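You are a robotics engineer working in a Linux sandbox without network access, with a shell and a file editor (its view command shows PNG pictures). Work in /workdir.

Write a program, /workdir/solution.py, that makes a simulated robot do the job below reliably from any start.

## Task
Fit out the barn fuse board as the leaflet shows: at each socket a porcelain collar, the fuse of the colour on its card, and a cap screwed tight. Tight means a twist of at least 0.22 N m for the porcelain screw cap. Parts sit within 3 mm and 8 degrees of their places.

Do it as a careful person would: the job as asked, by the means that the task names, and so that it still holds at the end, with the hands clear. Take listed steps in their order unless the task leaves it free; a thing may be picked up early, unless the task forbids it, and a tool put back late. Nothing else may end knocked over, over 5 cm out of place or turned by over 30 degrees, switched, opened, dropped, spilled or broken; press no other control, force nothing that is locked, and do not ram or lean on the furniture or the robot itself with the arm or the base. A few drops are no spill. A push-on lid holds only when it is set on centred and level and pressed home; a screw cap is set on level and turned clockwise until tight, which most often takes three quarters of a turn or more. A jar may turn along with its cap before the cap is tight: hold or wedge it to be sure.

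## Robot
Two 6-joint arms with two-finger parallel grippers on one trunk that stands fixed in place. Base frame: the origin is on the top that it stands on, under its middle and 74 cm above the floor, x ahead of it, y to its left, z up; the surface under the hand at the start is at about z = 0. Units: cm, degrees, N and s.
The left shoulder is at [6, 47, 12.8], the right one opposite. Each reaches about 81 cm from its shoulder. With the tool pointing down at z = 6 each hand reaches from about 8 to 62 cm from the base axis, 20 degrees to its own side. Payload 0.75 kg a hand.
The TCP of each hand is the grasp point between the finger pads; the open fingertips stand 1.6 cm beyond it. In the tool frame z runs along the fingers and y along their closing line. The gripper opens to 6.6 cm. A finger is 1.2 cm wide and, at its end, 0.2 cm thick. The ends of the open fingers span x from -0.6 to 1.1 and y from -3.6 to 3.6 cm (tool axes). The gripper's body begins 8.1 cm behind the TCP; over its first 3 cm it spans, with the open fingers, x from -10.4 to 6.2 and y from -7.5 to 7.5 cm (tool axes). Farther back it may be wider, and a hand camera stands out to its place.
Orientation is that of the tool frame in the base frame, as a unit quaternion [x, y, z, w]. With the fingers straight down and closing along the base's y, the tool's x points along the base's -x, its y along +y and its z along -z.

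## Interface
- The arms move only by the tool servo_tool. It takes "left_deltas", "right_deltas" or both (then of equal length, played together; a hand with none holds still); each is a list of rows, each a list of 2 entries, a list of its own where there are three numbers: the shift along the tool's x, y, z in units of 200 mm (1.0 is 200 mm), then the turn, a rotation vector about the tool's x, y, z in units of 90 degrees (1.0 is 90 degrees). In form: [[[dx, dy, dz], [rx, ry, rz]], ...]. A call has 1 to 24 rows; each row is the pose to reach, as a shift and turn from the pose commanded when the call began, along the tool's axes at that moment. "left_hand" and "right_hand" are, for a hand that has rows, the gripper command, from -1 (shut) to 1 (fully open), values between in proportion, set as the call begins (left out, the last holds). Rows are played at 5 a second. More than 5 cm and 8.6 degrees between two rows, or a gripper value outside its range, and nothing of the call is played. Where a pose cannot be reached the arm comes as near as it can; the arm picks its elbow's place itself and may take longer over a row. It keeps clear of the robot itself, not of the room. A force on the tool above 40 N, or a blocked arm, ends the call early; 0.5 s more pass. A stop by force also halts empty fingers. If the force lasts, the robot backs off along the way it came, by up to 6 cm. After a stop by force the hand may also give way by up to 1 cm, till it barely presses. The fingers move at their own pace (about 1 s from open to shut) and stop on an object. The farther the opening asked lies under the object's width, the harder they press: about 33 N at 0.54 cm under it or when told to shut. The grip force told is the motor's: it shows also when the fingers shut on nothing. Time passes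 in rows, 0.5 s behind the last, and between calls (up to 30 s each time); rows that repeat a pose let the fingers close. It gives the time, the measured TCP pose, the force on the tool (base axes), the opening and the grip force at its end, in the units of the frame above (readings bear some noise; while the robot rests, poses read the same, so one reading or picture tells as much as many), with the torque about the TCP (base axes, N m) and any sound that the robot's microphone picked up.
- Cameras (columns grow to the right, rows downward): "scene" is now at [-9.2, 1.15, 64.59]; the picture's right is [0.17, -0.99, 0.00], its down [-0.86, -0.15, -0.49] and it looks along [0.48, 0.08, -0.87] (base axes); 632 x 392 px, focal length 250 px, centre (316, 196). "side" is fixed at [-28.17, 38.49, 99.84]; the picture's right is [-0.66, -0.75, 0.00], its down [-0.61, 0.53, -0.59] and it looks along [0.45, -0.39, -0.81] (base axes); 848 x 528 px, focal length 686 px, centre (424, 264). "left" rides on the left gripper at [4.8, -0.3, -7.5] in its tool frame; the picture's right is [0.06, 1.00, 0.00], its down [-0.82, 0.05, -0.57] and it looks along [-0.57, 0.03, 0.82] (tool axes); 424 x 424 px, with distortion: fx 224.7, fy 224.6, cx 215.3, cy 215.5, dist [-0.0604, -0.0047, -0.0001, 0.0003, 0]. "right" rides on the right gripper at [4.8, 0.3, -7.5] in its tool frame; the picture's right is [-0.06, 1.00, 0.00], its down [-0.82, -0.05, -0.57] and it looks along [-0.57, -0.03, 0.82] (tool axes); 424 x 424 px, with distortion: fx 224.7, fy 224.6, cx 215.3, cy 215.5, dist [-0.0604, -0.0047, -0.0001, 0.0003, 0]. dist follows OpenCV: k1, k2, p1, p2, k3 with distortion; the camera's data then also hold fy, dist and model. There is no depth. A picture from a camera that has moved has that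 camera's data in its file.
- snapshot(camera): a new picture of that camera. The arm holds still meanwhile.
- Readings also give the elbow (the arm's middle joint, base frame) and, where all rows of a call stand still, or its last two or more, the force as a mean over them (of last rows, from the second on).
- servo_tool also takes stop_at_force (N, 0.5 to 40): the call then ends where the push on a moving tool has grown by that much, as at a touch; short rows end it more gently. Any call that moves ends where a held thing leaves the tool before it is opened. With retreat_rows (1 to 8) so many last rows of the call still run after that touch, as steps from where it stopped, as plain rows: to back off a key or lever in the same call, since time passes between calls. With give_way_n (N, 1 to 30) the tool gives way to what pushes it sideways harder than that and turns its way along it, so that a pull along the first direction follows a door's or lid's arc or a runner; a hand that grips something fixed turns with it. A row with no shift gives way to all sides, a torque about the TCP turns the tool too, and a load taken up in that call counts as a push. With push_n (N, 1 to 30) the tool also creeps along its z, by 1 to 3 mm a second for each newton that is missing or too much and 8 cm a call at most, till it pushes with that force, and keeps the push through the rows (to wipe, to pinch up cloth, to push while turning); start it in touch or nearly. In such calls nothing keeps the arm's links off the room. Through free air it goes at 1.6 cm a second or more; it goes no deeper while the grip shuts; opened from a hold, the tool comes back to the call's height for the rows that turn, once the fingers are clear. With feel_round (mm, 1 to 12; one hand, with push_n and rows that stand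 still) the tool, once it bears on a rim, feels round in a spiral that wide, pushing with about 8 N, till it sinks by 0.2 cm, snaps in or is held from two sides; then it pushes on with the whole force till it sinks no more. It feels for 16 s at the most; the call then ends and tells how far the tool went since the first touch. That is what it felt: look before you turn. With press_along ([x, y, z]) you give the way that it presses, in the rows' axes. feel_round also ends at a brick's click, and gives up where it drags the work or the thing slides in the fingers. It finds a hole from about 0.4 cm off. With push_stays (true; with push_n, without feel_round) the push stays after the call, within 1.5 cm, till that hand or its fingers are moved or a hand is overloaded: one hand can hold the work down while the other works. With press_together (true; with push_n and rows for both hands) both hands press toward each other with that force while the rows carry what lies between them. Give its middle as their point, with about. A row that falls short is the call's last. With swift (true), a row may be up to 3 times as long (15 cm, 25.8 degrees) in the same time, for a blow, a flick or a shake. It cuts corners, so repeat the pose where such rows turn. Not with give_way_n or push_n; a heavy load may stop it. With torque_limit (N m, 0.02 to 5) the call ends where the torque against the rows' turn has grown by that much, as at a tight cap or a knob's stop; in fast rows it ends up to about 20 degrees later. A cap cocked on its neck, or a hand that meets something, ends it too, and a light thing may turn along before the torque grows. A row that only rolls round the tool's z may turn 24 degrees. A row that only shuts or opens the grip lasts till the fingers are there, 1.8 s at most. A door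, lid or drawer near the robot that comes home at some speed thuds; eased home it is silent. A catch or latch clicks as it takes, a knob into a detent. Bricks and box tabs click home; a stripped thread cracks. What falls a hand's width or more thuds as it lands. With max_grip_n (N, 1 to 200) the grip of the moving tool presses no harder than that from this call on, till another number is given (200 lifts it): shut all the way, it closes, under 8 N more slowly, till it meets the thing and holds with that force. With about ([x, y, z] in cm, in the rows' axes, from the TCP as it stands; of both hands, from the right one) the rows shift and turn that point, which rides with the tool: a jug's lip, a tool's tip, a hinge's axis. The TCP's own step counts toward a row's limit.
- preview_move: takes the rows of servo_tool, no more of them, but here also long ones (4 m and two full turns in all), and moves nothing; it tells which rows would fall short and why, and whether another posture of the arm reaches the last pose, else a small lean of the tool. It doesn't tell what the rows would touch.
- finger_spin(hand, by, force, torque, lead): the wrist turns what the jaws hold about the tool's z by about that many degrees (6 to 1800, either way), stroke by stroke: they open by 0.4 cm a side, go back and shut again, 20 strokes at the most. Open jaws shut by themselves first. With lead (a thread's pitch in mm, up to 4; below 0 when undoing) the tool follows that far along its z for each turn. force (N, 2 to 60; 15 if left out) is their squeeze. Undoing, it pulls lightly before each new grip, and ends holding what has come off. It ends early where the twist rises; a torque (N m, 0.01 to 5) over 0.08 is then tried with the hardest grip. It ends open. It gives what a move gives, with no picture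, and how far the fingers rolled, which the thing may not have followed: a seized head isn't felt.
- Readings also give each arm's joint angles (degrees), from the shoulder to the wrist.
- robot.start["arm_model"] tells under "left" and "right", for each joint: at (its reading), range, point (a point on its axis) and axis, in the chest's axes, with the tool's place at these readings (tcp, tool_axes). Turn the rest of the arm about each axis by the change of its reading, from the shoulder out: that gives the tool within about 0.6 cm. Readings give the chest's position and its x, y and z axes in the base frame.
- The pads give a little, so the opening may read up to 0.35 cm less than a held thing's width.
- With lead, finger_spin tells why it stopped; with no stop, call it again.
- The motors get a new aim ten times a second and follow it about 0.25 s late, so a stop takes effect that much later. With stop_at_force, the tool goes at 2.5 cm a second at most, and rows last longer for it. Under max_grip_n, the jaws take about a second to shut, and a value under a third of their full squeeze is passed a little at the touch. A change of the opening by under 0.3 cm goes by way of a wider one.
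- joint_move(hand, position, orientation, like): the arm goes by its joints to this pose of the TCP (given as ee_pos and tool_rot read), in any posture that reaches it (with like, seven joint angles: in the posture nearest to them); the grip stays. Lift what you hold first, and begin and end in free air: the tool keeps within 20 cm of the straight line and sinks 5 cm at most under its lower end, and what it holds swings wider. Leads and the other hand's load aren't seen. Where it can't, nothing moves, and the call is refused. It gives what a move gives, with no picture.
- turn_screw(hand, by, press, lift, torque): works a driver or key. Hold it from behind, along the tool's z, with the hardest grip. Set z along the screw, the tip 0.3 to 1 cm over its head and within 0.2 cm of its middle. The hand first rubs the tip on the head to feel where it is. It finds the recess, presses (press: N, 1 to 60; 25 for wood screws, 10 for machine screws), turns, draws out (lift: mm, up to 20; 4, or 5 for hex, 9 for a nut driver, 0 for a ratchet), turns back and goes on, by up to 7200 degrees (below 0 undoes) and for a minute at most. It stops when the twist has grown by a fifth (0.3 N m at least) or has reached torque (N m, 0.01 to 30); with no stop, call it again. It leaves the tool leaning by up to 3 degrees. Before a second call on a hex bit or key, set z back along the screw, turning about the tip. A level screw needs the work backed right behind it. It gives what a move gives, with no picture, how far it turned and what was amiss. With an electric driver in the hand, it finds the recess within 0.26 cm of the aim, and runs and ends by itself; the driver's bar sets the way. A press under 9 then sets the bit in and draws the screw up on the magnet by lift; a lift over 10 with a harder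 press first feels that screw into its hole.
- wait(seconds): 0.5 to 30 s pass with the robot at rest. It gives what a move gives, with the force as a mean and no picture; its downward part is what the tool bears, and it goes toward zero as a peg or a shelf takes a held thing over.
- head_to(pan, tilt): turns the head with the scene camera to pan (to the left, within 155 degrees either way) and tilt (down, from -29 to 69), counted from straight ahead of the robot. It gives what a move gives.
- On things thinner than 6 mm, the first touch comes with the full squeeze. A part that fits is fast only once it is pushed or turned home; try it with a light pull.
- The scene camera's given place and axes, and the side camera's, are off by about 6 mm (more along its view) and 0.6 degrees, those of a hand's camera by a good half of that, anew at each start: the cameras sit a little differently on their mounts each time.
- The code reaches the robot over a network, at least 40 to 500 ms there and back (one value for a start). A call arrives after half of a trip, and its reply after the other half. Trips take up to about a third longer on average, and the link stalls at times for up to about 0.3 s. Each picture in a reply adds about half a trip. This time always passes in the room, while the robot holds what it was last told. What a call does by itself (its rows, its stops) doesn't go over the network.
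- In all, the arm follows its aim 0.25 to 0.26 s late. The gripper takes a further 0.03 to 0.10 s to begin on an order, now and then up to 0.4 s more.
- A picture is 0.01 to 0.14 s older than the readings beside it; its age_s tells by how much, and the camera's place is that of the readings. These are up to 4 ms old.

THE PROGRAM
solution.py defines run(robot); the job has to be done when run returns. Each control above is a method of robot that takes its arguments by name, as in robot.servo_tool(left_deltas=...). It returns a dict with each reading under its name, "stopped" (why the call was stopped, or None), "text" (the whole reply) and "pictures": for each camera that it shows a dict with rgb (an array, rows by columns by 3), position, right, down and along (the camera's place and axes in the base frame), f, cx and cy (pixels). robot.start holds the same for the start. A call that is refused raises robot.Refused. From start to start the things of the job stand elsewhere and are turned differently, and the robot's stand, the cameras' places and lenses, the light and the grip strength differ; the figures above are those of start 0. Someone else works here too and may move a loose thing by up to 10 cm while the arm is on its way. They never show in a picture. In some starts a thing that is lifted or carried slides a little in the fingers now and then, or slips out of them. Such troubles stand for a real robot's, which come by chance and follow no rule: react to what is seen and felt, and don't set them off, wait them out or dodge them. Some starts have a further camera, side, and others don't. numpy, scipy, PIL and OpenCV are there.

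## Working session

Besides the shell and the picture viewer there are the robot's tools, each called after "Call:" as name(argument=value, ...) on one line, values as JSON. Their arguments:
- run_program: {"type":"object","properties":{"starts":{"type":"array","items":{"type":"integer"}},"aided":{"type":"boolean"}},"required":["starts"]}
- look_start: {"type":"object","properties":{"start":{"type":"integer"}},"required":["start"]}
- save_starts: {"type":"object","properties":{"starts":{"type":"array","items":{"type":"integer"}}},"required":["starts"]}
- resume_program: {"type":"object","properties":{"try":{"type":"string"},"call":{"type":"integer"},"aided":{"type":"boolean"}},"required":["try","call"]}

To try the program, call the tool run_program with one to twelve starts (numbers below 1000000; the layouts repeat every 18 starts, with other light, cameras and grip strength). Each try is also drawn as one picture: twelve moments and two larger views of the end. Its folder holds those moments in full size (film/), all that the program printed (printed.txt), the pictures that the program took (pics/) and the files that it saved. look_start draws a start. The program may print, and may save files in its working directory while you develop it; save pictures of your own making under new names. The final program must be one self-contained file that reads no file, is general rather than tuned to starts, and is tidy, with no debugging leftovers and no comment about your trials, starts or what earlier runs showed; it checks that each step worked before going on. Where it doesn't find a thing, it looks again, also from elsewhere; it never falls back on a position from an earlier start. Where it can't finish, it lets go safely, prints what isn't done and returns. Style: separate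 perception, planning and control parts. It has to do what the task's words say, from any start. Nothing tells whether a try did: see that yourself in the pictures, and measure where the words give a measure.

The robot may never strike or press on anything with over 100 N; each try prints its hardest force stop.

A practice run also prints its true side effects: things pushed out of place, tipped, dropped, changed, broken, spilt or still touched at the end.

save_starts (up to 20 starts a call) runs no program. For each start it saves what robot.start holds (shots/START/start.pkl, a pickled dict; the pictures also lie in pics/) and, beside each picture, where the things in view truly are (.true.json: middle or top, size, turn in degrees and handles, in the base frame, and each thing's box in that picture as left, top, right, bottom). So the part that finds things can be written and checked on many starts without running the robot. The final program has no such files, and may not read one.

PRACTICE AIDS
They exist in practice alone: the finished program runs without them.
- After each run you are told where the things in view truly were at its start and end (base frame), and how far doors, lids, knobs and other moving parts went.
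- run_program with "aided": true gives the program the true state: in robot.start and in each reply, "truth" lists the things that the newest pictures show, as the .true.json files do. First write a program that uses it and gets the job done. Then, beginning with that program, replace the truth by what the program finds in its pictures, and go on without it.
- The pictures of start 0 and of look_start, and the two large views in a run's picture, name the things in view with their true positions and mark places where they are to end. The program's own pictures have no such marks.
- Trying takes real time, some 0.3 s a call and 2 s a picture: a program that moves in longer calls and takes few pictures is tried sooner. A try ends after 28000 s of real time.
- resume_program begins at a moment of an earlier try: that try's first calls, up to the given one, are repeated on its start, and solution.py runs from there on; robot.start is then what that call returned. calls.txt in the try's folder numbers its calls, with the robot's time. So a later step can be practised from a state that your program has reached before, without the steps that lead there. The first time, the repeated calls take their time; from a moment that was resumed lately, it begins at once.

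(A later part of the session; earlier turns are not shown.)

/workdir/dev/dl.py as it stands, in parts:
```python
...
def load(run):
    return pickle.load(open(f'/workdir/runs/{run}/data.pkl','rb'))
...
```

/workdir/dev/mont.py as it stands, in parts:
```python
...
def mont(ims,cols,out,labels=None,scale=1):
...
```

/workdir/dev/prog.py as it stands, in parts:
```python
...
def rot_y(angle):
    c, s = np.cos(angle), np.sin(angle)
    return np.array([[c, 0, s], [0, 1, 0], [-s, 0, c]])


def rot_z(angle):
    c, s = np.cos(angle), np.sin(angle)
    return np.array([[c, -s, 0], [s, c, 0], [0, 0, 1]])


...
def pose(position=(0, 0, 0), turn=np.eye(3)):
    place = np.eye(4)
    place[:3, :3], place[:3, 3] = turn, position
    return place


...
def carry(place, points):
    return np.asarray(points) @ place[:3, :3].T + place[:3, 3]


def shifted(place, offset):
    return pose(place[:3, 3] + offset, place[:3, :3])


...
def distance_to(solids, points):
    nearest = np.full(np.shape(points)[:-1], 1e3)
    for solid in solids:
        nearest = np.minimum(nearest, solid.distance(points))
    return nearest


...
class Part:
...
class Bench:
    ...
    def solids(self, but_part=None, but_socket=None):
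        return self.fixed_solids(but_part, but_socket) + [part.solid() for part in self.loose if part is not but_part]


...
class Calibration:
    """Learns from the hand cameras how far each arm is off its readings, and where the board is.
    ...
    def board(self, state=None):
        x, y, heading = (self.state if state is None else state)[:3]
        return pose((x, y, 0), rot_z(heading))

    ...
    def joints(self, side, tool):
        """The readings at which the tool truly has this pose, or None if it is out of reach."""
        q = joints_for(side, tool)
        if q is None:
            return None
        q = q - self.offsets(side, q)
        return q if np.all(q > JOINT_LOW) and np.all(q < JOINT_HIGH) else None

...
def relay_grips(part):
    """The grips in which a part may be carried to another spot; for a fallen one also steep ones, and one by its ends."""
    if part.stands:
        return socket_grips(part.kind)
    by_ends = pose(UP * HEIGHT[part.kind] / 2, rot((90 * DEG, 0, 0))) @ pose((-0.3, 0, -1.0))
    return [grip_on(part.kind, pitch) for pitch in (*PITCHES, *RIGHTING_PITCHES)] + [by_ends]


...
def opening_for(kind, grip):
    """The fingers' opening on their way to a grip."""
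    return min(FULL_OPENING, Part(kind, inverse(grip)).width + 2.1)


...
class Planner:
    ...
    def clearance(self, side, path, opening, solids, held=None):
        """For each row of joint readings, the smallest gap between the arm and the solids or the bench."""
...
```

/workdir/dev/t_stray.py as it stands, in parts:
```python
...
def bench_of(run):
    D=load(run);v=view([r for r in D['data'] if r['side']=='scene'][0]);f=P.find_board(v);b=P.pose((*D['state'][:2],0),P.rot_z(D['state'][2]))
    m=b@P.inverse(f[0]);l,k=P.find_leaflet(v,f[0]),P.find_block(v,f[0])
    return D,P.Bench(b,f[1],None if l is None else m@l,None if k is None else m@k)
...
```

```bash
cd /workdir; cat dev/harness.py dev/e6.py dev/stub.py dev/ed.py dev/ev.py dev/ovs.py dev/t_stray.py dev/build.py; ls; ls dev; ls runs 2>/dev/null | tail -20
```

```text
"""development only: logs what the program sees and does"""
import sys,pickle,time,os,traceback,numpy as np,cv2
np.set_printoptions(precision=2,suppress=True,linewidth=200)
class Spy:
    def __init__(s,robot): s._r=robot;s.start=robot.start;s.Refused=robot.Refused;s.n=0;s.clock=0;s.truth=None;s.last=None
    def __getattr__(s,k):
        f=getattr(s._r,k)
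        def g(**kw):
            r=f(**kw);s.n+=1;s.clock=r.get('clock',s.clock)
            if k=='snapshot': s.truth=r.get('truth')
            if r.get('stopped') or k in('finger_spin',) or 'out of reach' in r['text']: log('REPLY',k,r.get('stopped'),[l for l in r['text'].split('\n') if not l.startswith(('left_','right_','chest','head','clock'))])
            return r
        return g
MAXSB=4;F=None;SPY=None;DATA=[];CUR={}
def log(*a): print(f'[{SPY.n} {SPY.clock:.0f}s]',*a,file=F,flush=True)
def install(P,robot):
    global F,SPY
    F=open('log.txt','w');SPY=Spy(robot);os.makedirs('ov',exist_ok=True)
    def pr(*a): log('PRINT',*a);print(*a) if not str(a[0]).startswith('  ') else None
    P.print=pr
    vi=P.View.__init__
    def init(s,picture,place):
        vi(s,picture,place);s.pic=picture
    P.View.__init__=init
    av=P.Arm.view
    def view(s,picture=None):
        v=av(s,picture);v.name=f'{SPY.n:04d}';v.ov=cv2.resize(v.pic['rgb'],None,fx=2,fy=2,interpolation=cv2.INTER_CUBIC);v.rec=dict(n=SPY.n,side=s.side,q=s.q.copy(),opening=s.opening,place=v.place.copy(),tool=s.tool,held=s.held and (s.held.kind,s.held.colour,s.held.place.copy()),pic={k:x for k,x in v.pic.items() if k!='rgb'},png=cv2.imencode('.png',v.pic['rgb'])[1],fits=[],truth=SPY.truth,caller=sys._getframe(1).f_code.co_name);DATA.append(v.rec)
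        cv2.imwrite(f'ov/{v.name}.jpg',v.ov[:,:,::-1]);return v
    P.Arm.view=view
    fe=P.fit_edges
    def fit(view,edges_for,start,pivot,doubt,*a,**k):
        f=fe(view,edges_for,start,pivot,doubt,*a,**k);who=sys._getframe(1).f_code.co_name
        if hasattr(view,'ov'):
            E=edges_for(P.carry(P.inverse(f.place),view.eye));W=P.carry(f.place,E.points);W=W[view.shows(W)];W=W[~view.hidden(W,k.get('solids',()))] if len(W) else W
            for u in view.project(W): cv2.circle(view.ov,tuple(((u+.5)*16-4).astype(int)),9,(255,0,255) if 'board' in who else (0,255,255) if f.support>.5 else (255,0,0),-1,cv2.LINE_AA,3)
            cv2.imwrite(f'ov/{view.name}.jpg',view.ov[:,:,::-1]);view.rec['fits'].append((who,P.inverse(view.place)@f.place,f.support,f.count))
            d=P.step_between(start,f.place,pivot);log('fit',who if who!='<listcomp>' else 'on_socket',f'sup {f.support:.2f} n {f.count}',d[:3],np.degrees(d[3:]).round(1))
        elif who=='finger_fit': log('fingers',f'sup {f.support:.2f}',f.place[:3,3])
        return f
    P.fit_edges=fit
    fo=P.Arm.follow
    def follow(s,w,*a,**k):
        q0=s.q.copy();t0=s.tool;fo(s,w,*a,**k);g=s.calibration.tool(s.side,w[-1]);e=P.step_between(g,s.tool,g[:3,3])
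        log('  move',s.side[0],f'{np.linalg.norm(g[:3,3]-t0[:3,3]):.2f} to',g[:3,3].round(1),'err',e[:3],'dq',np.degrees(w[-1]-q0),'eq',np.degrees(s.q-w[-1]))
    P.Arm.follow=follow
    gr=P.Arm.grip
    def grip(s,o,*a,**k):
        r=gr(s,o,*a,**k);log('grip',o,'->',s.opening,s.reply[s.side+'_grip_force']);return r
    P.Arm.grip=grip
    se=P.Setback.__init__
    def sinit(s,*a):
        se(s,*a);log('SETBACK',a,[f.name for f in traceback.extract_stack()[-5:-1]]);CUR['sb']=CUR.get('sb',0)+1
        if CUR['sb']>MAXSB: raise RuntimeError('too many setbacks')
    P.Setback.__init__=sinit
    def wrap(cls,name,after=None):
        f=getattr(cls,name)
        def g(s,*a,**k):
            if after is None: log('STEP',name,*[(str(x),x.middle.round(1)) if isinstance(x,P.Part) else getattr(x,'side',x) for x in a if not callable(x) and not isinstance(x,np.ndarray)])
            r=f(s,*a,**k)
            if after: log(name.upper(),*after(s,a,r))
            return r
        setattr(cls,name,g)
    for n in ('fit','pick','insert','tighten','recover','search','survey'): wrap(P.Job,n)
    def tr(p):
        T=[t for t in SPY.truth or [] if {'cap':'screw cap','fuse':'cartridge','collar':'collar'}[p.kind] in t['name']]
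        t=min(T,key=lambda t:np.linalg.norm(p.middle-t['centre']),default=None);return t and (t['centre'],t.get('tilt'))
    tilt=lambda pl:np.degrees(pl[:2,2]).round(1)
    wrap(P.Job,'put_down',lambda s,a,r:(r.place[:3,3],))
    wrap(P.Job,'survey',lambda s,a,r:([(p.sort[:3],*p.place[:2,3].round().astype(int).tolist()) for p in s.bench.loose],))
    wrap(P.Job,'see_fitted',lambda s,a,r:(r,str(a[1]),(P.inverse(s.bench.socket(a[2]))@a[1].place)[:3,3],tilt(a[1].place),tr(a[1])))
    wrap(P.Job,'see_held',lambda s,a,r:(str(a[0].held),a[0].held.place[:3,3],tilt(a[0].held.place),'world',a[0].held.moved(a[0].tool).middle,tilt(a[0].tool@a[0].held.place),tr(a[0].held.moved(a[0].tool))))
    wrap(P.Job,'press_in',lambda s,a,r:(r,round(a[2],2),(a[0].tool@a[0].held.place)[:3,3]-a[1][:3,3],a[0].reply[a[0].side+'_contact_force']))
    wrap(P.Arm,'roll',lambda s,a,r:(r,round(np.degrees(s.q[5])),s.tool[:3,3],s.reply[s.side+'_contact_force'],round(s.twist,2)))
    wrap(P.Job,'turn_cap',lambda s,a,r:(r,round(np.degrees(a[0].q[5]),1),round(a[0].twist,2)))
    wrap(P.Planner,'pick_for_socket',lambda s,a,r:(str(a[0]),r.side and (r.side,round(r.cost,1),round(np.degrees(P.angle_between(r.tool[:3,2],-P.UP))))))
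    ji=P.Job.__init__
    def jinit(s,r):
        ji(s,r);CUR['job']=s
    P.Job.__init__=jinit
    hv=P.Job.head_views
    def head_views(s):
        for v in hv(s):
            DATA.append(dict(n=SPY.n,side='scene',place=v.place.copy(),pic={k:x for k,x in v.pic.items() if k!='rgb'},png=cv2.imencode('.png',v.pic['rgb'])[1],fits=[],truth=SPY.truth,held=None,caller='scene'));yield v
    P.Job.head_views=head_views
    wrap(P.Job,'search',lambda s,a,r:(str(a[0]),a[0].middle,'->',r and (r.middle,r.axis,tr(r))))
    wrap(P.Job,'see_loose',lambda s,a,r:(str(a[1]),a[1].middle,a[1].axis,tr(a[1])))
    wrap(P.Planner,'way_to_socket',lambda s,a,r:(str(a[0]),a[0].middle.round(1),round(r[0],1),None if r[1] is None else (r[1][:3,3].round(1),r[1][:3,2])))
    wrap(P.Planner,'pick_for_place',lambda s,a,r:(str(a[0]),r.side,round(r.cost,1),r.side and (round(np.degrees(P.angle_between(r.tool[:3,2],-P.UP))),'pitch',round(np.degrees(P.angle_between(r.tool[:3,2],-a[0].axis))),'ends',abs(r.tool[:3,1]@a[0].axis)>.7)))
    return SPY
def finish(job=None):
    pickle.dump(dict(data=DATA,state=job and job.calibration.state,mounts=job and job.calibration.mounts,colours=job and job.bench and job.bench.colours),open('data.pkl','wb'))
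    if job: log('state',job.calibration.state[:3],[(np.degrees(job.calibration.arm_state(s,None)[:8]),job.calibration.arm_state(s,None)[8:11]) for s in ('left','right')])
def main(P,robot):
    r=install(P,robot)
    try: P.run(r)
    except Exception: log(traceback.format_exc());print(traceback.format_exc()[-500:])
    finish(CUR.get('job'))
"""development only: the whole job, with parts let fall on purpose"""
import sys; sys.path.insert(0,'/workdir/dev')
import prog as P, harness as H, numpy as np
CHANCE={'collar':.5,'fuse':.8,'cap':.8}
def run(robot):
    rng=np.random.default_rng(int(robot.start['pictures']['scene']['rgb'].sum()));H.MAXSB=30
    travel=P.Job.travel;complete=P.Job.complete;S={'key':None,'drop':False}
    def comp(s,kind,socket):
        if S['key']!=(kind,socket): S.update(key=(kind,socket),drop=rng.random()<CHANCE[kind])
        return complete(s,kind,socket)
    def trav(s,arm,q,opening=None):
        if arm.held and S['drop'] and q is not None:
            S['drop']=False;arm.anchor()
            way=P.spaced_out(arm.side,[arm.q.copy()]+s.planner.route(arm.side,arm.q,q,arm.opening,arm.held),2.5,5.5*P.DEG)
            k=int(rng.integers(2,len(way)))
            arm.follow(way[1:max(2,k-3)],learn=False)
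            at=arm.held.moved(arm.tool).middle
            arm.send([arm.command_for(x) for x in way[max(2,k-3):k]+[way[k]]*3],**arm.fingers(min(6.6,arm.opening+1.2)))
            H.log('DROP',str(arm.held),k,len(way),at.round(1));arm.sent,arm.sent_is_known=arm.q.copy(),False
            raise P.Setback('dropped on purpose')
        return travel(s,arm,q,opening)
    P.Job.travel=trav;P.Job.complete=comp
    H.main(P,robot)
import sys; sys.path.insert(0,'/workdir/dev')
import prog as P, harness as H
def run(robot): H.main(P,robot)
C='/workdir/src/c_perception.py';G='/workdir/src/g_job.py';F='/workdir/src/f_control.py';PL='/workdir/src/e_planning.py';SH='/workdir/src/b_shapes.py';GE='/workdir/src/a_geometry.py';H='/workdir/dev/harness.py'
def sub(path,a,b):
    s=open(path).read(); assert s.count(a)==1,(path,s.count(a),a); open(path,'w').write(s.replace(a,b))
def between(path,a,b,new):
    s=open(path).read(); assert s.count(a)==1,(path,a);i=s.index(a);j=s.index(b,i+1) if b else len(s);open(path,'w').write(s[:i]+new+s[j:])
import sys,re
run=sys.argv[1];a,b=(int(sys.argv[2]),int(sys.argv[3])) if len(sys.argv)>2 else (0,10**9);pat=sys.argv[4] if len(sys.argv)>4 else r'DROP|SETBACK|SEARCH|WAY_TO.*\(array|PICK_FOR_PLACE|PUT_DOWN|Traceback'
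for l in open(f'/workdir/runs/{run}/log.txt'):
    m=re.match(r'\[(\d+) ',l)
    if m and a<=int(m[1])<=b and re.search(pat,l): print(re.sub(r'np\.\w+|array|\s{2,}',lambda m:' ' if m[0].isspace() else '',l.strip())[:210])
import sys,glob,cv2
from mont import mont
run=sys.argv[1];a,b=int(sys.argv[2]),int(sys.argv[3]);n=int(sys.argv[4]) if len(sys.argv)>4 else 6;sc=float(sys.argv[5]) if len(sys.argv)>5 else .55
F=[f for f in sorted(glob.glob(f'/workdir/runs/{run}/ov/*.jpg')) if a<=int(f[-8:-4])<=b][:n]
mont([cv2.resize(cv2.imread(f)[:,:,::-1],None,fx=sc,fy=sc,interpolation=cv2.INTER_AREA) for f in F],min(len(F),int(1500/848/sc)),'/workdir/v/a.png',[f[-8:-4] for f in F])
from dl import *
import time
from multiprocessing import Pool
NAME={'cap':'screw cap','fuse':'cartridge','collar':'collar'}
def bench_of(run):
    D=load(run);v=view([r for r in D['data'] if r['side']=='scene'][0]);f=P.find_board(v);b=P.pose((*D['state'][:2],0),P.rot_z(D['state'][2]))
    m=b@P.inverse(f[0]);l,k=P.find_leaflet(v,f[0]),P.find_block(v,f[0])
    return D,P.Bench(b,f[1],None if l is None else m@l,None if k is None else m@k)
def share(v,kind,colour,f): return f.count/len(P.part_edges(kind,colour,P.carry(P.inverse(f.place),v.eye)).points)
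def recam(D,r):
    c=P.Calibration(D['mounts']);c.state=D['state'];r=dict(r);r['place']=c.camera(r['side'],r['q']);r['tool']=c.tool(r['side'],r['q']);return r
def one(run):
    D,B=bench_of(run);out=[]
    recs=[r for r in D['data'] if r['caller']=='calibrate'][3::3]
    T0=[r for r in D['data'] if r['side']=='scene'][0]['truth']
    for r in recs:
        r=recam(D,r);v=view(r);P.mask_board_lines(v,B);d=r['tool'][:3,:3]@P.rot_y(-17*P.DEG)@P.UP;c=v.eye-d*v.eye[2]/d[2]
        sp=c[:2]+P.grid(P.span(13,.45),P.span(13,.45))
        TT={(t['name'],round(t['centre'][0]),round(t['centre'][1])):t for t in T0+r['truth'] if any(n in t['name'] for n in NAME.values())}.values()
        for kind,colour in [('collar',None),('cap',None)]+[('fuse',c) for c in ('blue','yellow')]:
            t=time.time();F=P.fallen_parts(v,kind,colour,sp,B.fixed_solids(),1.5)
            for f in F:
                if not P.is_part(v,f,colour,0.6,20): continue
                p=P.Part(kind,f.place,colour);n=min(TT,key=lambda t:np.linalg.norm(p.middle-t['centre']));dd=np.linalg.norm(p.middle-n['centre'])
                ok=dd<1.5 and NAME[kind] in n['name'] and (colour or '') in n['name'] and p.axis[2]>.9
                out.append((run,r['n'],p.sort,'true' if ok else 'onpart' if dd<3.2 else 'FALSE',round(f.support,2),round(share(v,kind,colour,f),2),P.carry(P.inverse(B.board),p.middle).round(1),round(p.axis[2],2),f.place,round(time.time()-t,1)))
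    return out
if __name__=='__main__':
    cv2.setNumThreads(1)
    with Pool(2) as p: R=sum(p.map(one,[f'015_start{s}' for s in (26,27,28,29,30,31,32,33,35,36,37,38)]),[])
    pickle.dump(R,open('/tmp/stray.pkl','wb'))
    for s in ('collar','cap','blue','yellow'):
        for k in ('true','onpart','FALSE'): print(s,k,sorted([(r[5],float(r[4])) for r in R if r[2]==s and r[3]==k],reverse=k!='true')[:12],len([r for r in R if r[2]==s and r[3]==k]))
    print(np.mean([r[-1] for r in R]))
import glob
def build(path='/workdir/dev/prog.py'):
    open(path,'w').write(''.join(open(f).read() for f in sorted(glob.glob('/workdir/src/*.py'))))
if __name__=='__main__': build()
dev
keep
pics
runs
shots
solution.py
src
start0
v
D.pkl
D2.pkl
__pycache__
board_ba.py
board_cal.py
build.py
cal2.py
dl.py
drops.pkl
e0.py
e1.py
e2.py
e3.py
e4.py
e5.py
e6.py
ed.py
ev.py
fing.py
fk.py
harness.py
heldcollars.pkl
jl.py
mont.py
mounts.pkl
moved.py
ovs.py
p1.py
p2.py
p3.py
p4.py
p5.py
p6.py
parts_cal.py
prog.py
scenes.pkl
scenes.py
stats.py
stub.py
t_bias.py
t_bias2.py
t_bias3.py
t_edge.py
t_fall.py
t_fall2.py
t_fp.py
t_sag.py
t_scene.py
t_seat.py
t_seat2.py
t_seat3.py
t_stray.py
t_stray2.py
t_use.py
t_wide.py
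vis.py
xl.py
015_start30
015_start31
015_start32
015_start33
015_start35
015_start36
015_start37
015_start38
016_start40
016_start41
016_start42
016_start43
017_start18
017_start19
017_start20
017_start21
018_start18
018_start19
018_start20
018_start21
```

View /workdir/start0/pics/000_side.png

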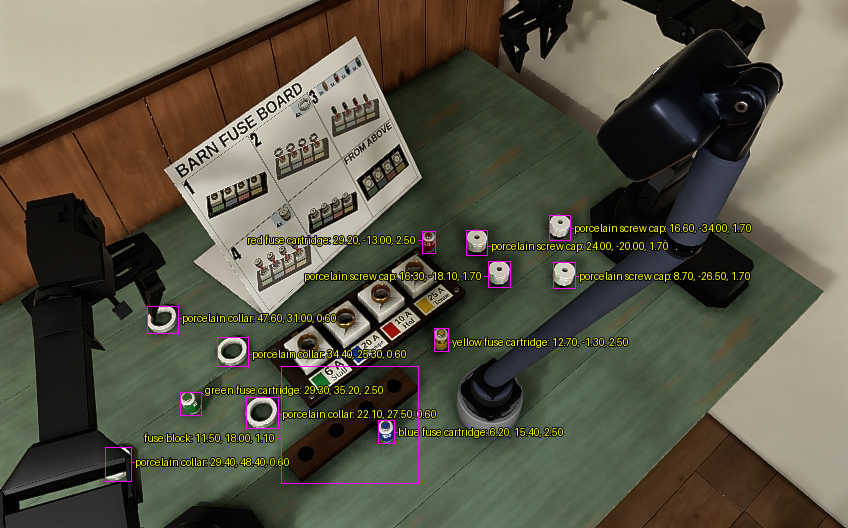

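```bash
cd /workdir/dev; cat dl.py mont.py; for s in 19 21; do echo == $s; python ev.py 018_start$s | tail -42; done
```

```text
import sys,pickle,numpy as np,cv2,importlib
sys.path.insert(0,'/workdir/dev')
import build;build.build()
import prog as P
from mont import mont
np.set_printoptions(precision=2,suppress=True,linewidth=200)
def load(run):
    return pickle.load(open(f'/workdir/runs/{run}/data.pkl','rb'))
def view(rec,mask=True):
    pic=dict(rec['pic']);pic['rgb']=cv2.imdecode(rec['png'],1)
    v=P.View(pic,rec['place'].copy());v.rgb=pic['rgb']
    if mask and rec.get('tool') is not None: P.mask_hand(v,rec['tool'],rec['opening'])
    return v
def draw(v,items,crop=None,s=3):
    im=cv2.resize(v.rgb,None,fx=s,fy=s,interpolation=cv2.INTER_CUBIC)
    for W,c in items:
        for u in v.project(W): cv2.circle(im,tuple(((u+.5)*s*8-4).astype(int)),8,c,-1,cv2.LINE_AA,3)
    if crop is not None:
        c=(v.project(np.array([crop[0]]))[0]*s).astype(int);h=crop[1]*s
        im=cv2.copyMakeBorder(im,h,h,h,h,0);c=np.clip(c,0,[im.shape[1]-2*h,im.shape[0]-2*h]);im=im[c[1]:c[1]+2*h,c[0]:c[0]+2*h]
    return im
def pe(v,kind,colour,place): return P.carry(place,P.part_edges(kind,colour,P.carry(P.inverse(place),v.eye)).points)
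import sys,pickle,cv2,numpy as np
def mont(ims,cols,out,labels=None,scale=1):
    ims=[cv2.resize(i,None,fx=scale,fy=scale,interpolation=cv2.INTER_CUBIC) if scale!=1 else i.copy() for i in ims]
    h=max(i.shape[0] for i in ims); w=max(i.shape[1] for i in ims)
    rows=(len(ims)+cols-1)//cols
    M=np.zeros((rows*h,cols*w,3),np.uint8)
    for k,i in enumerate(ims):
        i=np.ascontiguousarray(i)
        if labels: cv2.putText(i,str(labels[k]),(4,i.shape[0]-8),0,0.55,(255,255,0),1,cv2.LINE_AA)
        M[k//cols*h:k//cols*h+i.shape[0],k%cols*w:k%cols*w+i.shape[1]]=i
    cv2.imwrite(out,M[:,:,::-1])
== 19
[120 253s] DROP collar 6 16 [35.5 22.8 7.9]
[120 253s] SETBACK ('dropped on purpose',) ['g', 'insert', 'travel_to', 'trav']
[125 262s] SEARCH collar [38.64 16.86 12.7 ] -> (([35.49, 22.71, 0.68]), ([-0., 0., 1.]), ([34.8, 22.4, 0.6], 0))
[186 375s] DROP green fuse 16 19 [46.2 2.7 12.5]
[186 375s] SETBACK ('dropped on purpose',) ['g', 'insert', 'travel_to', 'trav']
[193 393s] SEARCH green fuse [41.91 9.95 11.59] -> (([56.71, 2.49, 1.02]), ([-1. , 0.03, 0. ]), ([56.4, 2.1, 1.1], 90))
[196 404s] SETBACK ('no hand can take the green fuse where it is',) ['g', 'fit', 'g', 'pick']
[206 451s] SEARCH green fuse [56.71 2.49 1.02] -> (([56.81, 2.72, 0.94]), ([-1. , 0.03, 0. ]), ([56.4, 2.1, 1.1], 90))
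[209 461s] SETBACK ('no hand can take the green fuse where it is',) ['g', 'fit', 'g', 'pick']
[219 507s] SEARCH green fuse [56.81 2.72 0.94] -> (([56.76, 2.7 , 1. ]), ([-1. , 0.02, 0. ]), ([56.4, 2.1, 1.1], 90))
[222 517s] SETBACK ('no hand can take the green fuse where it is',) ['g', 'fit', 'g', 'pick']
[238 590s] SEARCH green fuse [56.76 2.7 1. ] -> (([56.7 , 2.6 , 1.09]), ([-1. , 0.02, 0. ]), ([56.4, 2.1, 1.1], 90))
[241 600s] SETBACK ('no hand can take the green fuse where it is',) ['g', 'fit', 'g', 'pick']
[244 618s] SEARCH green fuse [56.7 2.6 1.09] -> (([56.02, 2.53, 1.03]), ([ 1., -0., -0.]), ([56.4, 2.1, 1.1], 90))
[248 630s] SETBACK ('no hand can take the green fuse where it is',) ['g', 'fit', 'g', 'pick']
[251 649s] SEARCH green fuse [56.02 2.53 1.03] -> (([56.77, 2.4 , 1.03]), ([-1. , 0.03, -0. ]), ([56.4, 2.1, 1.1], 90))
[255 661s] SETBACK ('no hand can take the green fuse where it is',) ['g', 'fit', 'g', 'pick']
[271 736s] SEARCH green fuse [56.77 2.4 1.03] -> (([56.67, 2.57, 1.08]), ([-1. , 0.04, -0. ]), ([56.4, 2.1, 1.1], 90))
[285 772s] DROP blue fuse 15 19 [29.1 4.9 13.1]
[285 772s] SETBACK ('dropped on purpose',) ['g', 'insert', 'travel_to', 'trav']
[294 792s] SEARCH blue fuse [36.83 3.77 12.05] -> (([16.35, 3.94, 1.09]), ([ 0.93, -0.36, -0. ]), ([15.5, 3.8, 1.1], 90))
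[298 804s] WAY_TO_SOCKET blue fuse [16.4 3.9 1.1] 16.0 (([11. , -6.8, 1.1]), ([0.38, 0.92, 0. ]))
[298 804s] PICK_FOR_PLACE blue fuse left 0.1 (0, 'pitch', 90, 'ends', )
[315 852s] PUT_DOWN [11.08 -6.86 1.42]
[316 852s] WAY_TO_SOCKET blue fuse [11.3 -4.5 1.1] 12.2 (([ 7.5, 10.5, 0. ]), ([0., 0., 1.]))
[316 852s] PICK_FOR_PLACE blue fuse right 9.1 (38, 'pitch', 52, 'ends', )
[336 907s] PUT_DOWN [ 7.51 10.55 0.14]
[373 981s] DROP yellow fuse 13 19 [30.1 -5.7 11.4]
[373 981s] SETBACK ('dropped on purpose',) ['g', 'insert', 'travel_to', 'trav']
[378 988s] SEARCH yellow fuse [35.5 -7.85 11.58] -> (([29.97, -5.47, 2.46]), ([ 0., -0., 1.]), ([29.3, -5.9, 2.5], 0))
[415 1057s] DROP red fuse 2 12 [53.5 -6.5 7.4]
[415 1057s] SETBACK ('dropped on purpose',) ['g', 'insert', 'travel_to', 'trav']
[420 1065s] SEARCH red fuse [53.48 -6.61 9.43] -> (([53.63, -6.42, 2.48]), ([-0., -0., 1.]), ([52.7, -7.1, 2.5], 0))
[465 1158s] DROP cap 3 19 [ 17.7 -17.4 7.9]
[465 1158s] SETBACK ('dropped on purpose',) ['g', 'insert', 'travel_to', 'trav']
[472 1178s] SEARCH cap [ 17.63 -17.16 11.06] -> (([ 19.08, -17.09, 1.84]), ([-0. , -0.01, 1. ]), ([18.5, -17.5, 1.7], 0))
[646 1588s] DROP cap 8 18 [ 33.2 -37.4 12.9]
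[646 1588s] SETBACK ('dropped on purpose',) ['g', 'insert', 'travel_to', 'trav']
[651 1596s] SEARCH cap [ 38.33 -29.43 14.35] -> (([ 38.49, -24.17, 1.73]), ([-0.01, -1. , 0. ]), ([37.6, -24.6, 1.8], 90))
[654 1604s] WAY_TO_SOCKET cap [ 38.5 -24.2 1.7] 12.7 (([12. , 4.5, 0. ]), ([0., 0., 1.]))
[654 1604s] PICK_FOR_PLACE cap right 9.6 (38, 'pitch', 52, 'ends', )
[675 1659s] PUT_DOWN [12.09 4.6 0.05]
== 21
[301 680s] SEARCH collar [46.46 6. 0.58] -> (([46.63, 5.99, 0.62]), ([-0., -0., 1.]), ([46.4, 5.8, 0.6], 0))
[396 854s] DROP yellow fuse 22 28 [40.2 14. 15. ]
[396 854s] SETBACK ('dropped on purpose',) ['g', 'insert', 'travel_to', 'trav']
[410 896s] SEARCH yellow fuse [39.5 4.7 13.1] -> (([46.5 , 15.18, 1.27]), ([-0.8 , -0.58, 0.14]), ([46.0, 14.5, 1.1], 90))
[413 905s] WAY_TO_SOCKET yellow fuse [46.5 15.2 1.3] 18.4 (([38.2, 36.5, 1.1]), ([0.92, 0.38, 0. ]))
[413 905s] PICK_FOR_PLACE yellow fuse left 2.8 (8, 'pitch', 90, 'ends', )
[416 923s] PICK_FOR_PLACE yellow fuse left 0.4 (0, 'pitch', 90, 'ends', )
[435 959s] PUT_DOWN [38.19 36.63 1.15]
[436 959s] SETBACK ('the yellow fuse is not where it was',) ['g', 'fit', 'g', 'see_loose']
[440 966s] SEARCH yellow fuse [40.5 37.59 1.14] -> (([42.12, 35.5 , 1.22]), ([-0.93, -0.35, 0.08]), ([41.4, 34.9, 1.1], 90))
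[443 975s] WAY_TO_SOCKET yellow fuse [42.1 35.5 1.2] 12.3 (([ 9., -6., 0.]), ([0., 0., 1.]))
[443 975s] PICK_FOR_PLACE yellow fuse left 9.1 (33, 'pitch', 52, 'ends', )
[446 995s] PICK_FOR_PLACE yellow fuse left 9.5 (38, 'pitch', 52, 'ends', )
[467 1038s] PUT_DOWN [ 8.98 -6.01 0.11]
[509 1112s] DROP red fuse 9 25 [13.1 3.9 11.4]
[509 1112s] SETBACK ('dropped on purpose',) ['g', 'insert', 'travel_to', 'trav']
[514 1118s] SEARCH red fuse [17.59 1.9 11.78] -> (([13.41, 3.84, 2.52]), ([-0., -0., 1.]), ([13.2, 3.9, 2.5], 0))
[555 1191s] DROP blue fuse 4 14 [48.6 13.4 8.1]
[555 1191s] SETBACK ('dropped on purpose',) ['g', 'insert', 'travel_to', 'trav']
[560 1198s] SEARCH blue fuse [47.22 12.42 11.64] -> (([48.67, 13.35, 2.5 ]), ([ 0., -0., 1.]), ([48.5, 13.2, 2.5], 0))
[596 1264s] DROP green fuse 11 20 [27.6 4.7 13.4]
[596 1264s] SETBACK ('dropped on purpose',) ['g', 'insert', 'travel_to', 'trav']
[605 1285s] SEARCH green fuse [31.12 9.2 13.42] -> (([23.89, 4.68, 1.13]), ([-1. , -0.02, -0. ]), ([23.8, 4.7, 1.1], 90))
[609 1298s] SETBACK ('no hand can take the green fuse where it is',) ['g', 'fit', 'g', 'pick']
[612 1317s] SEARCH green fuse [23.89 4.68 1.13] -> (([23.81, 4.74, 1.15]), ([-1. , -0.01, 0. ]), ([23.8, 4.7, 1.1], 90))
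[616 1329s] SETBACK ('no hand can take the green fuse where it is',) ['g', 'fit', 'g', 'pick']
[619 1347s] SEARCH green fuse [23.81 4.74 1.15] -> (([23.79, 4.75, 1.13]), ([-1. , -0.01, 0. ]), ([23.8, 4.7, 1.1], 90))
[623 1358s] SETBACK ('no hand can take the green fuse where it is',) ['g', 'fit', 'g', 'pick']
[626 1378s] SEARCH green fuse [23.79 4.75 1.13] -> (([23.86, 4.73, 1.15]), ([-1., -0., -0.]), ([23.8, 4.7, 1.1], 90))
[630 1389s] SETBACK ('no hand can take the green fuse where it is',) ['g', 'fit', 'g', 'pick']
[633 1408s] SEARCH green fuse [23.86 4.73 1.15] -> (([23.83, 4.74, 1.12]), ([-1. , -0.01, -0. ]), ([23.8, 4.7, 1.1], 90))
[637 1421s] SETBACK ('no hand can take the green fuse where it is',) ['g', 'fit', 'g', 'pick']
[640 1441s] SEARCH green fuse [23.83 4.74 1.12] -> (([23.78, 4.75, 1.11]), ([-1. , -0.01, 0. ]), ([23.8, 4.7, 1.1], 90))
[644 1452s] SETBACK ('no hand can take the green fuse where it is',) ['g', 'fit', 'g', 'pick']
[647 1468s] SEARCH green fuse [23.78 4.75 1.11] -> (([23.84, 4.7 , 1.14]), ([-1. , -0.02, -0. ]), ([23.8, 4.7, 1.1], 90))
[831 1872s] DROP cap 7 16 [ 28.6 -32.6 10.3]
[831 1872s] SETBACK ('dropped on purpose',) ['g', 'insert', 'travel_to', 'trav']
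[836 1880s] SEARCH cap [ 33.41 -24.33 13.02] -> (([ 23.26, -24.17, 1.93]), ([ 0.52, -0.85, 0.01]), ([23.0, -24.3, 1.8], 90))
[839 1888s] WAY_TO_SOCKET cap [ 23.3 -24.2 1.9] 12.7 (([12. , 4.5, 0. ]), ([0., 0., 1.]))
[839 1888s] PICK_FOR_PLACE cap right 9.7 (38, 'pitch', 52, 'ends', )
[850 1929s] SETBACK ('the cap is not seen in the fingers',) ['g', 'put_down', 'g', 'see_held']
[856 1938s] PUT_DOWN [12.04 4.48 0.05]
```

```bash
cd /workdir/dev; cat > t_plan.py <<'E'
from t_stray import *
def setup(run):
    D,B=bench_of(run);c=P.Calibration(D['mounts']);c.state=D['state'];return D,B,P.Planner(B,c)
def lying(kind,colour,xy,heading): return P.Part(kind,P.pose((*xy,P.RADIUS[kind]),P.rot_z(heading)@P.rot_y(np.pi/2))@P.pose(-P.UP*P.HEIGHT[kind]/2),colour)
if __name__=='__main__':
  for run,xy in (('018_start19',(56.7,2.5)),('018_start21',(23.8,4.7))):
    D,B,pl=setup(run);print(run,'board',B.board[:3,3],np.degrees(np.arctan2(B.board[1,0],B.board[0,0])),'block',B.block[:3,3],np.degrees(np.arctan2(B.block[1,0],B.block[0,0])),'leaflet',B.leaflet[:3,3])
    p=lying('fuse','green',xy,np.pi);B.loose=[p]
    print('room',P.distance_to(B.solids(but_part=p),np.array([P.carry(p.place,P.UP*z) for z in (0,2.5,5)])))
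    for gi,g in enumerate(P.relay_grips(p)):
        for side in P.SIDES:
            steepest = np.arctan2(-p.place[2, 1], -p.place[2, 0]) - np.arctan2(g[1, 2], g[0, 2])
            tools = [p.place @ P.pose(turn=P.rot_z(steepest + h)) @ g for h in P.HEADINGS]
            tools = [t for t in tools if t[2, 2] < -0.4 and abs(t[2, 1]) < 0.2]
            out=[]
            for t in tools:
                path=[pl.calibration.joints(side,P.shifted(t,P.UP*z)) for z in (.2,2.3,4.6)]
                out.append('x' if any(q is None for q in path) else round(float(pl.clearance(side,path,P.opening_for('fuse',g),B.solids(but_part=p)).min()),2))
            if tools: print(gi,side,out)
E
python t_plan.py
```

```text
018_start19 board [40.64  0.37  0.  ] 0.11917706599028753 block [27.01 13.34  0.  ] 0.11917706599028753 leaflet [59.42  6.21  0.  ]
room [0.75 3.01 5.41]
3 left [-4.37]
3 right [-4.37]
4 left [-4.72]
4 right [-4.72]
5 left [-2.01]
5 right ['x']
6 left [-0.88]
6 right ['x']
7 left ['x']
7 right ['x']
8 left ['x']
8 right ['x']
10 left ['x', 'x', 'x', 'x', 'x', 'x', 'x', -2.11, -3.32]
10 right ['x', 'x', 'x', 'x', 'x', 'x', 'x', 'x', 'x']
018_start21 board [35.19  5.12  0.  ] 0.2967746212488258 block [21.32 18.05  0.  ] -0.7032253787511741 leaflet [55.99  4.63  0.  ]
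room [1.09 2.13 2.15]
3 left [-2.99]
3 right [-2.99]
4 left [-2.61]
4 right [-2.61]
5 left [-1.34]
5 right [-1.34]
6 left [-0.8]
6 right [-0.8]
7 left [-0.79]
7 right [-0.79]
8 left [-1.66]
8 right ['x']
10 left ['x', 'x', -0.51, -0.51, -0.5, -0.51, -0.51, -1.23, -3.46]
10 right [-0.56, -0.51, -0.51, -0.51, -0.5, 'x', 'x', 'x', 'x']
```

```bash
cd /workdir/dev; python ev.py 018_start20 0 330 | cut -c1-200; echo; python ev.py 018_start21 0 300 | cut -c1-200; echo;  python ev.py 018_start18 0 330 | cut -c1-200
```

```text
[54 129s] DROP collar 21 22 [37.5 -2.9 11.1]
[54 129s] SETBACK ('dropped on purpose',) ['g', 'insert', 'travel_to', 'trav']
[101 280s] SEARCH collar [34.72 -6.45 7.07] -> (([ 60.12, -24.22, 6.72]), ([-0.61, 0.75, 0.25]), ([37.5, -2.5, 4.8], 0))
[219 487s] DROP collar 7 23 [34. 42.9 10.4]
[219 487s] SETBACK ('dropped on purpose',) ['g', 'insert', 'travel_to', 'trav']
[224 495s] SEARCH collar [37.81 36.25 12.07] -> (([34.15, 42.68, 0.72]), ([-0., 0., 1.]), ([34.0, 43.3, 0.6], 0))
[263 569s] DROP collar 12 18 [41.9 3.5 12. ]
[263 569s] SETBACK ('dropped on purpose',) ['g', 'insert', 'travel_to', 'trav']
[270 582s] SETBACK ('no hand can take the collar where it is',) ['g', 'fit', 'g', 'pick']
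[278 616s] SEARCH collar [ 60.12 -24.22 6.72] -> (([ 59.89, -24.52, 6.75]), ([-0.55, 0.81, 0.2 ]), ([35.0, -6.2, 4.8], 0))
[281 624s] SETBACK ('no hand can take the collar where it is',) ['g', 'fit', 'g', 'pick']
[283 639s] SEARCH collar [ 59.89 -24.52 6.75] -> (([ 65.5 , -23.1 , 2.32]), ([ 0.22, -0.98, 0.01]), ([49.1, 4.3, 0.6], 180))
[286 649s] SETBACK ('no hand can take the collar where it is',) ['g', 'fit', 'g', 'pick']
[304 715s] SEARCH collar [ 65.5 -23.1 2.32] -> (([48.87, 3.59, 0.57]), ([-0., -0., 1.]), ([49.1, 4.3, 0.6], 180))

[102 200s] DROP collar 16 17 [37.8 12.8 10.6]
[102 200s] SETBACK ('dropped on purpose',) ['g', 'insert', 'travel_to', 'trav']
[188 471s] SEARCH collar [35.16 8.62 7.61] -> (([18.79, 73.9 , 2.32]), ([-0.98, -0.19, 0. ]), ([25.5, 49.9, 0.6], 0))
[191 481s] WAY_TO_SOCKET collar [18.8 73.9 2.3] 14.5 (([42. , 40.5, 0. ]), ([0., 0., 1.]))
[191 481s] PICK_FOR_PLACE collar left 11.1 (38, 'pitch', 52, 'ends', )
[194 505s] PICK_FOR_PLACE collar left 11.0 (38, 'pitch', 52, 'ends', )
[196 508s] SETBACK ('the collar is not where it was',) ['g', 'pick', 'g', 'see_loose']
[285 656s] SETBACK ('the collar does not go onto its socket',) ['g', 'fit', 'g', 'insert']
[299 677s] PUT_DOWN [46.46 6.01 0.03]

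[52 130s] DROP collar 9 32 [47.8 31. 14.9]
[52 130s] SETBACK ('dropped on purpose',) ['g', 'insert', 'travel_to', 'trav']
[57 140s] SEARCH collar [44.57 25.4 19.85] -> (([47.84, 31. , 0.79]), ([-0.53, 0.68, 0.51]), ([47.9, 30.8, 0.6], 0))
[120 260s] DROP collar 12 15 [30.4 15.9 10.5]
[120 260s] SETBACK ('dropped on purpose',) ['g', 'insert', 'travel_to', 'trav']
[190 487s] SETBACK ('the left arm was stopped: stopped in row 6 (left hand): the force on the tool passed its limit at 62 N (the readings are from after the stop); the commanded pose is now the measur
[202 519s] SEARCH collar [24.93 8.92 10.31] -> (([32.75, 16.69, 1.75]), ([ 0.71, -0.69, -0.16]), ([33.3, 16.0, 0.6], 180))
[205 528s] WAY_TO_SOCKET collar [32.7 16.7 1.7] 19.3 (([40. , 35.8, 2.4]), ([0.92, 0.38, 0. ]))
[205 528s] PICK_FOR_PLACE collar left 2.3 (18, 'pitch', 90, 'ends', )
[208 546s] PICK_FOR_PLACE collar None inf None
[208 546s] SETBACK ('no hand can take the collar where it is',) ['g', 'fit', 'g', 'pick']
[213 558s] SEARCH collar [33.32 16.2 0.61] -> (([33.18, 16.16, 0.6 ]), ([ 0., -0., 1.]), ([33.3, 16.0, 0.6], 180))
[293 699s] DROP red fuse 7 14 [ 29.2 -12.6 11.1]
[293 699s] SETBACK ('dropped on purpose',) ['g', 'insert', 'travel_to', 'trav']
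[298 706s] SEARCH red fuse [28.27 -5.9 12.97] -> (([ 29.3 , -12.54, 2.48]), ([0., 0., 1.]), ([29.2, -12.8, 2.5], 0))
```

```bash
cd /workdir/dev; cat > t_pic.py <<'E'
from dl import *
import sys
out=[];lab=[]
for a in sys.argv[1:]:
    run,lo,hi=a.split(':');D=load(run)
    for r in D['data']:
        if int(lo)<=r['n']<=int(hi):
            out.append(cv2.resize(cv2.imdecode(r['png'],1),(480,480) if r['side']!='scene' else (480,298),interpolation=cv2.INTER_CUBIC));lab.append(f"{run[-7:]} {r['n']}")
            print(run,r['n'],r['caller'],[(t['name'][-6:],t['centre'],t.get('tilt')) for t in r['truth'] if 'collar' in t['name']])
mont(out[:9],3,'/workdir/v/a.png',lab)
E
python t_pic.py 018_start20:55:62 018_start21:103:110 018_start18:121:127
```

```text
018_start20 59 close_views [('collar', [37.5, -2.5, 4.8], 0), ('collar', [33.9, 43.2, 0.6], 0), ('collar', [47.2, 31.8, 0.6], 0), ('collar', [42.2, 42.7, 0.6], 0)]
018_start20 61 close_views [('collar', [37.5, -2.5, 4.8], 0), ('collar', [33.9, 43.2, 0.6], 0), ('collar', [47.2, 31.8, 0.6], 0), ('collar', [42.2, 42.7, 0.6], 0)]
018_start21 107 close_views [('collar', [35.1, 1.3, 4.8], 0), ('collar', [25.5, 49.9, 0.6], 0), ('collar', [35.0, -6.0, 4.8], 0), ('collar', [37.7, 12.6, 4.8], 0)]
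018_start21 109 close_views [('collar', [35.1, 1.3, 4.8], 0), ('collar', [25.5, 49.9, 0.6], 0), ('collar', [35.0, -6.0, 4.8], 0), ('collar', [37.7, 12.6, 4.8], 0)]
018_start18 125 close_views [('collar', [25.0, 1.3, 4.8], 0), ('collar', [29.4, 48.4, 0.6], 0), ('collar', [33.3, 16.0, 0.6], 180), ('collar', [25.0, -6.0, 4.8], 0)]
018_start18 127 close_views [('collar', [25.0, 1.3, 4.8], 0), ('collar', [29.4, 48.4, 0.6], 0), ('collar', [33.3, 16.0, 0.6], 180), ('collar', [25.0, -6.0, 4.8], 0)]
```

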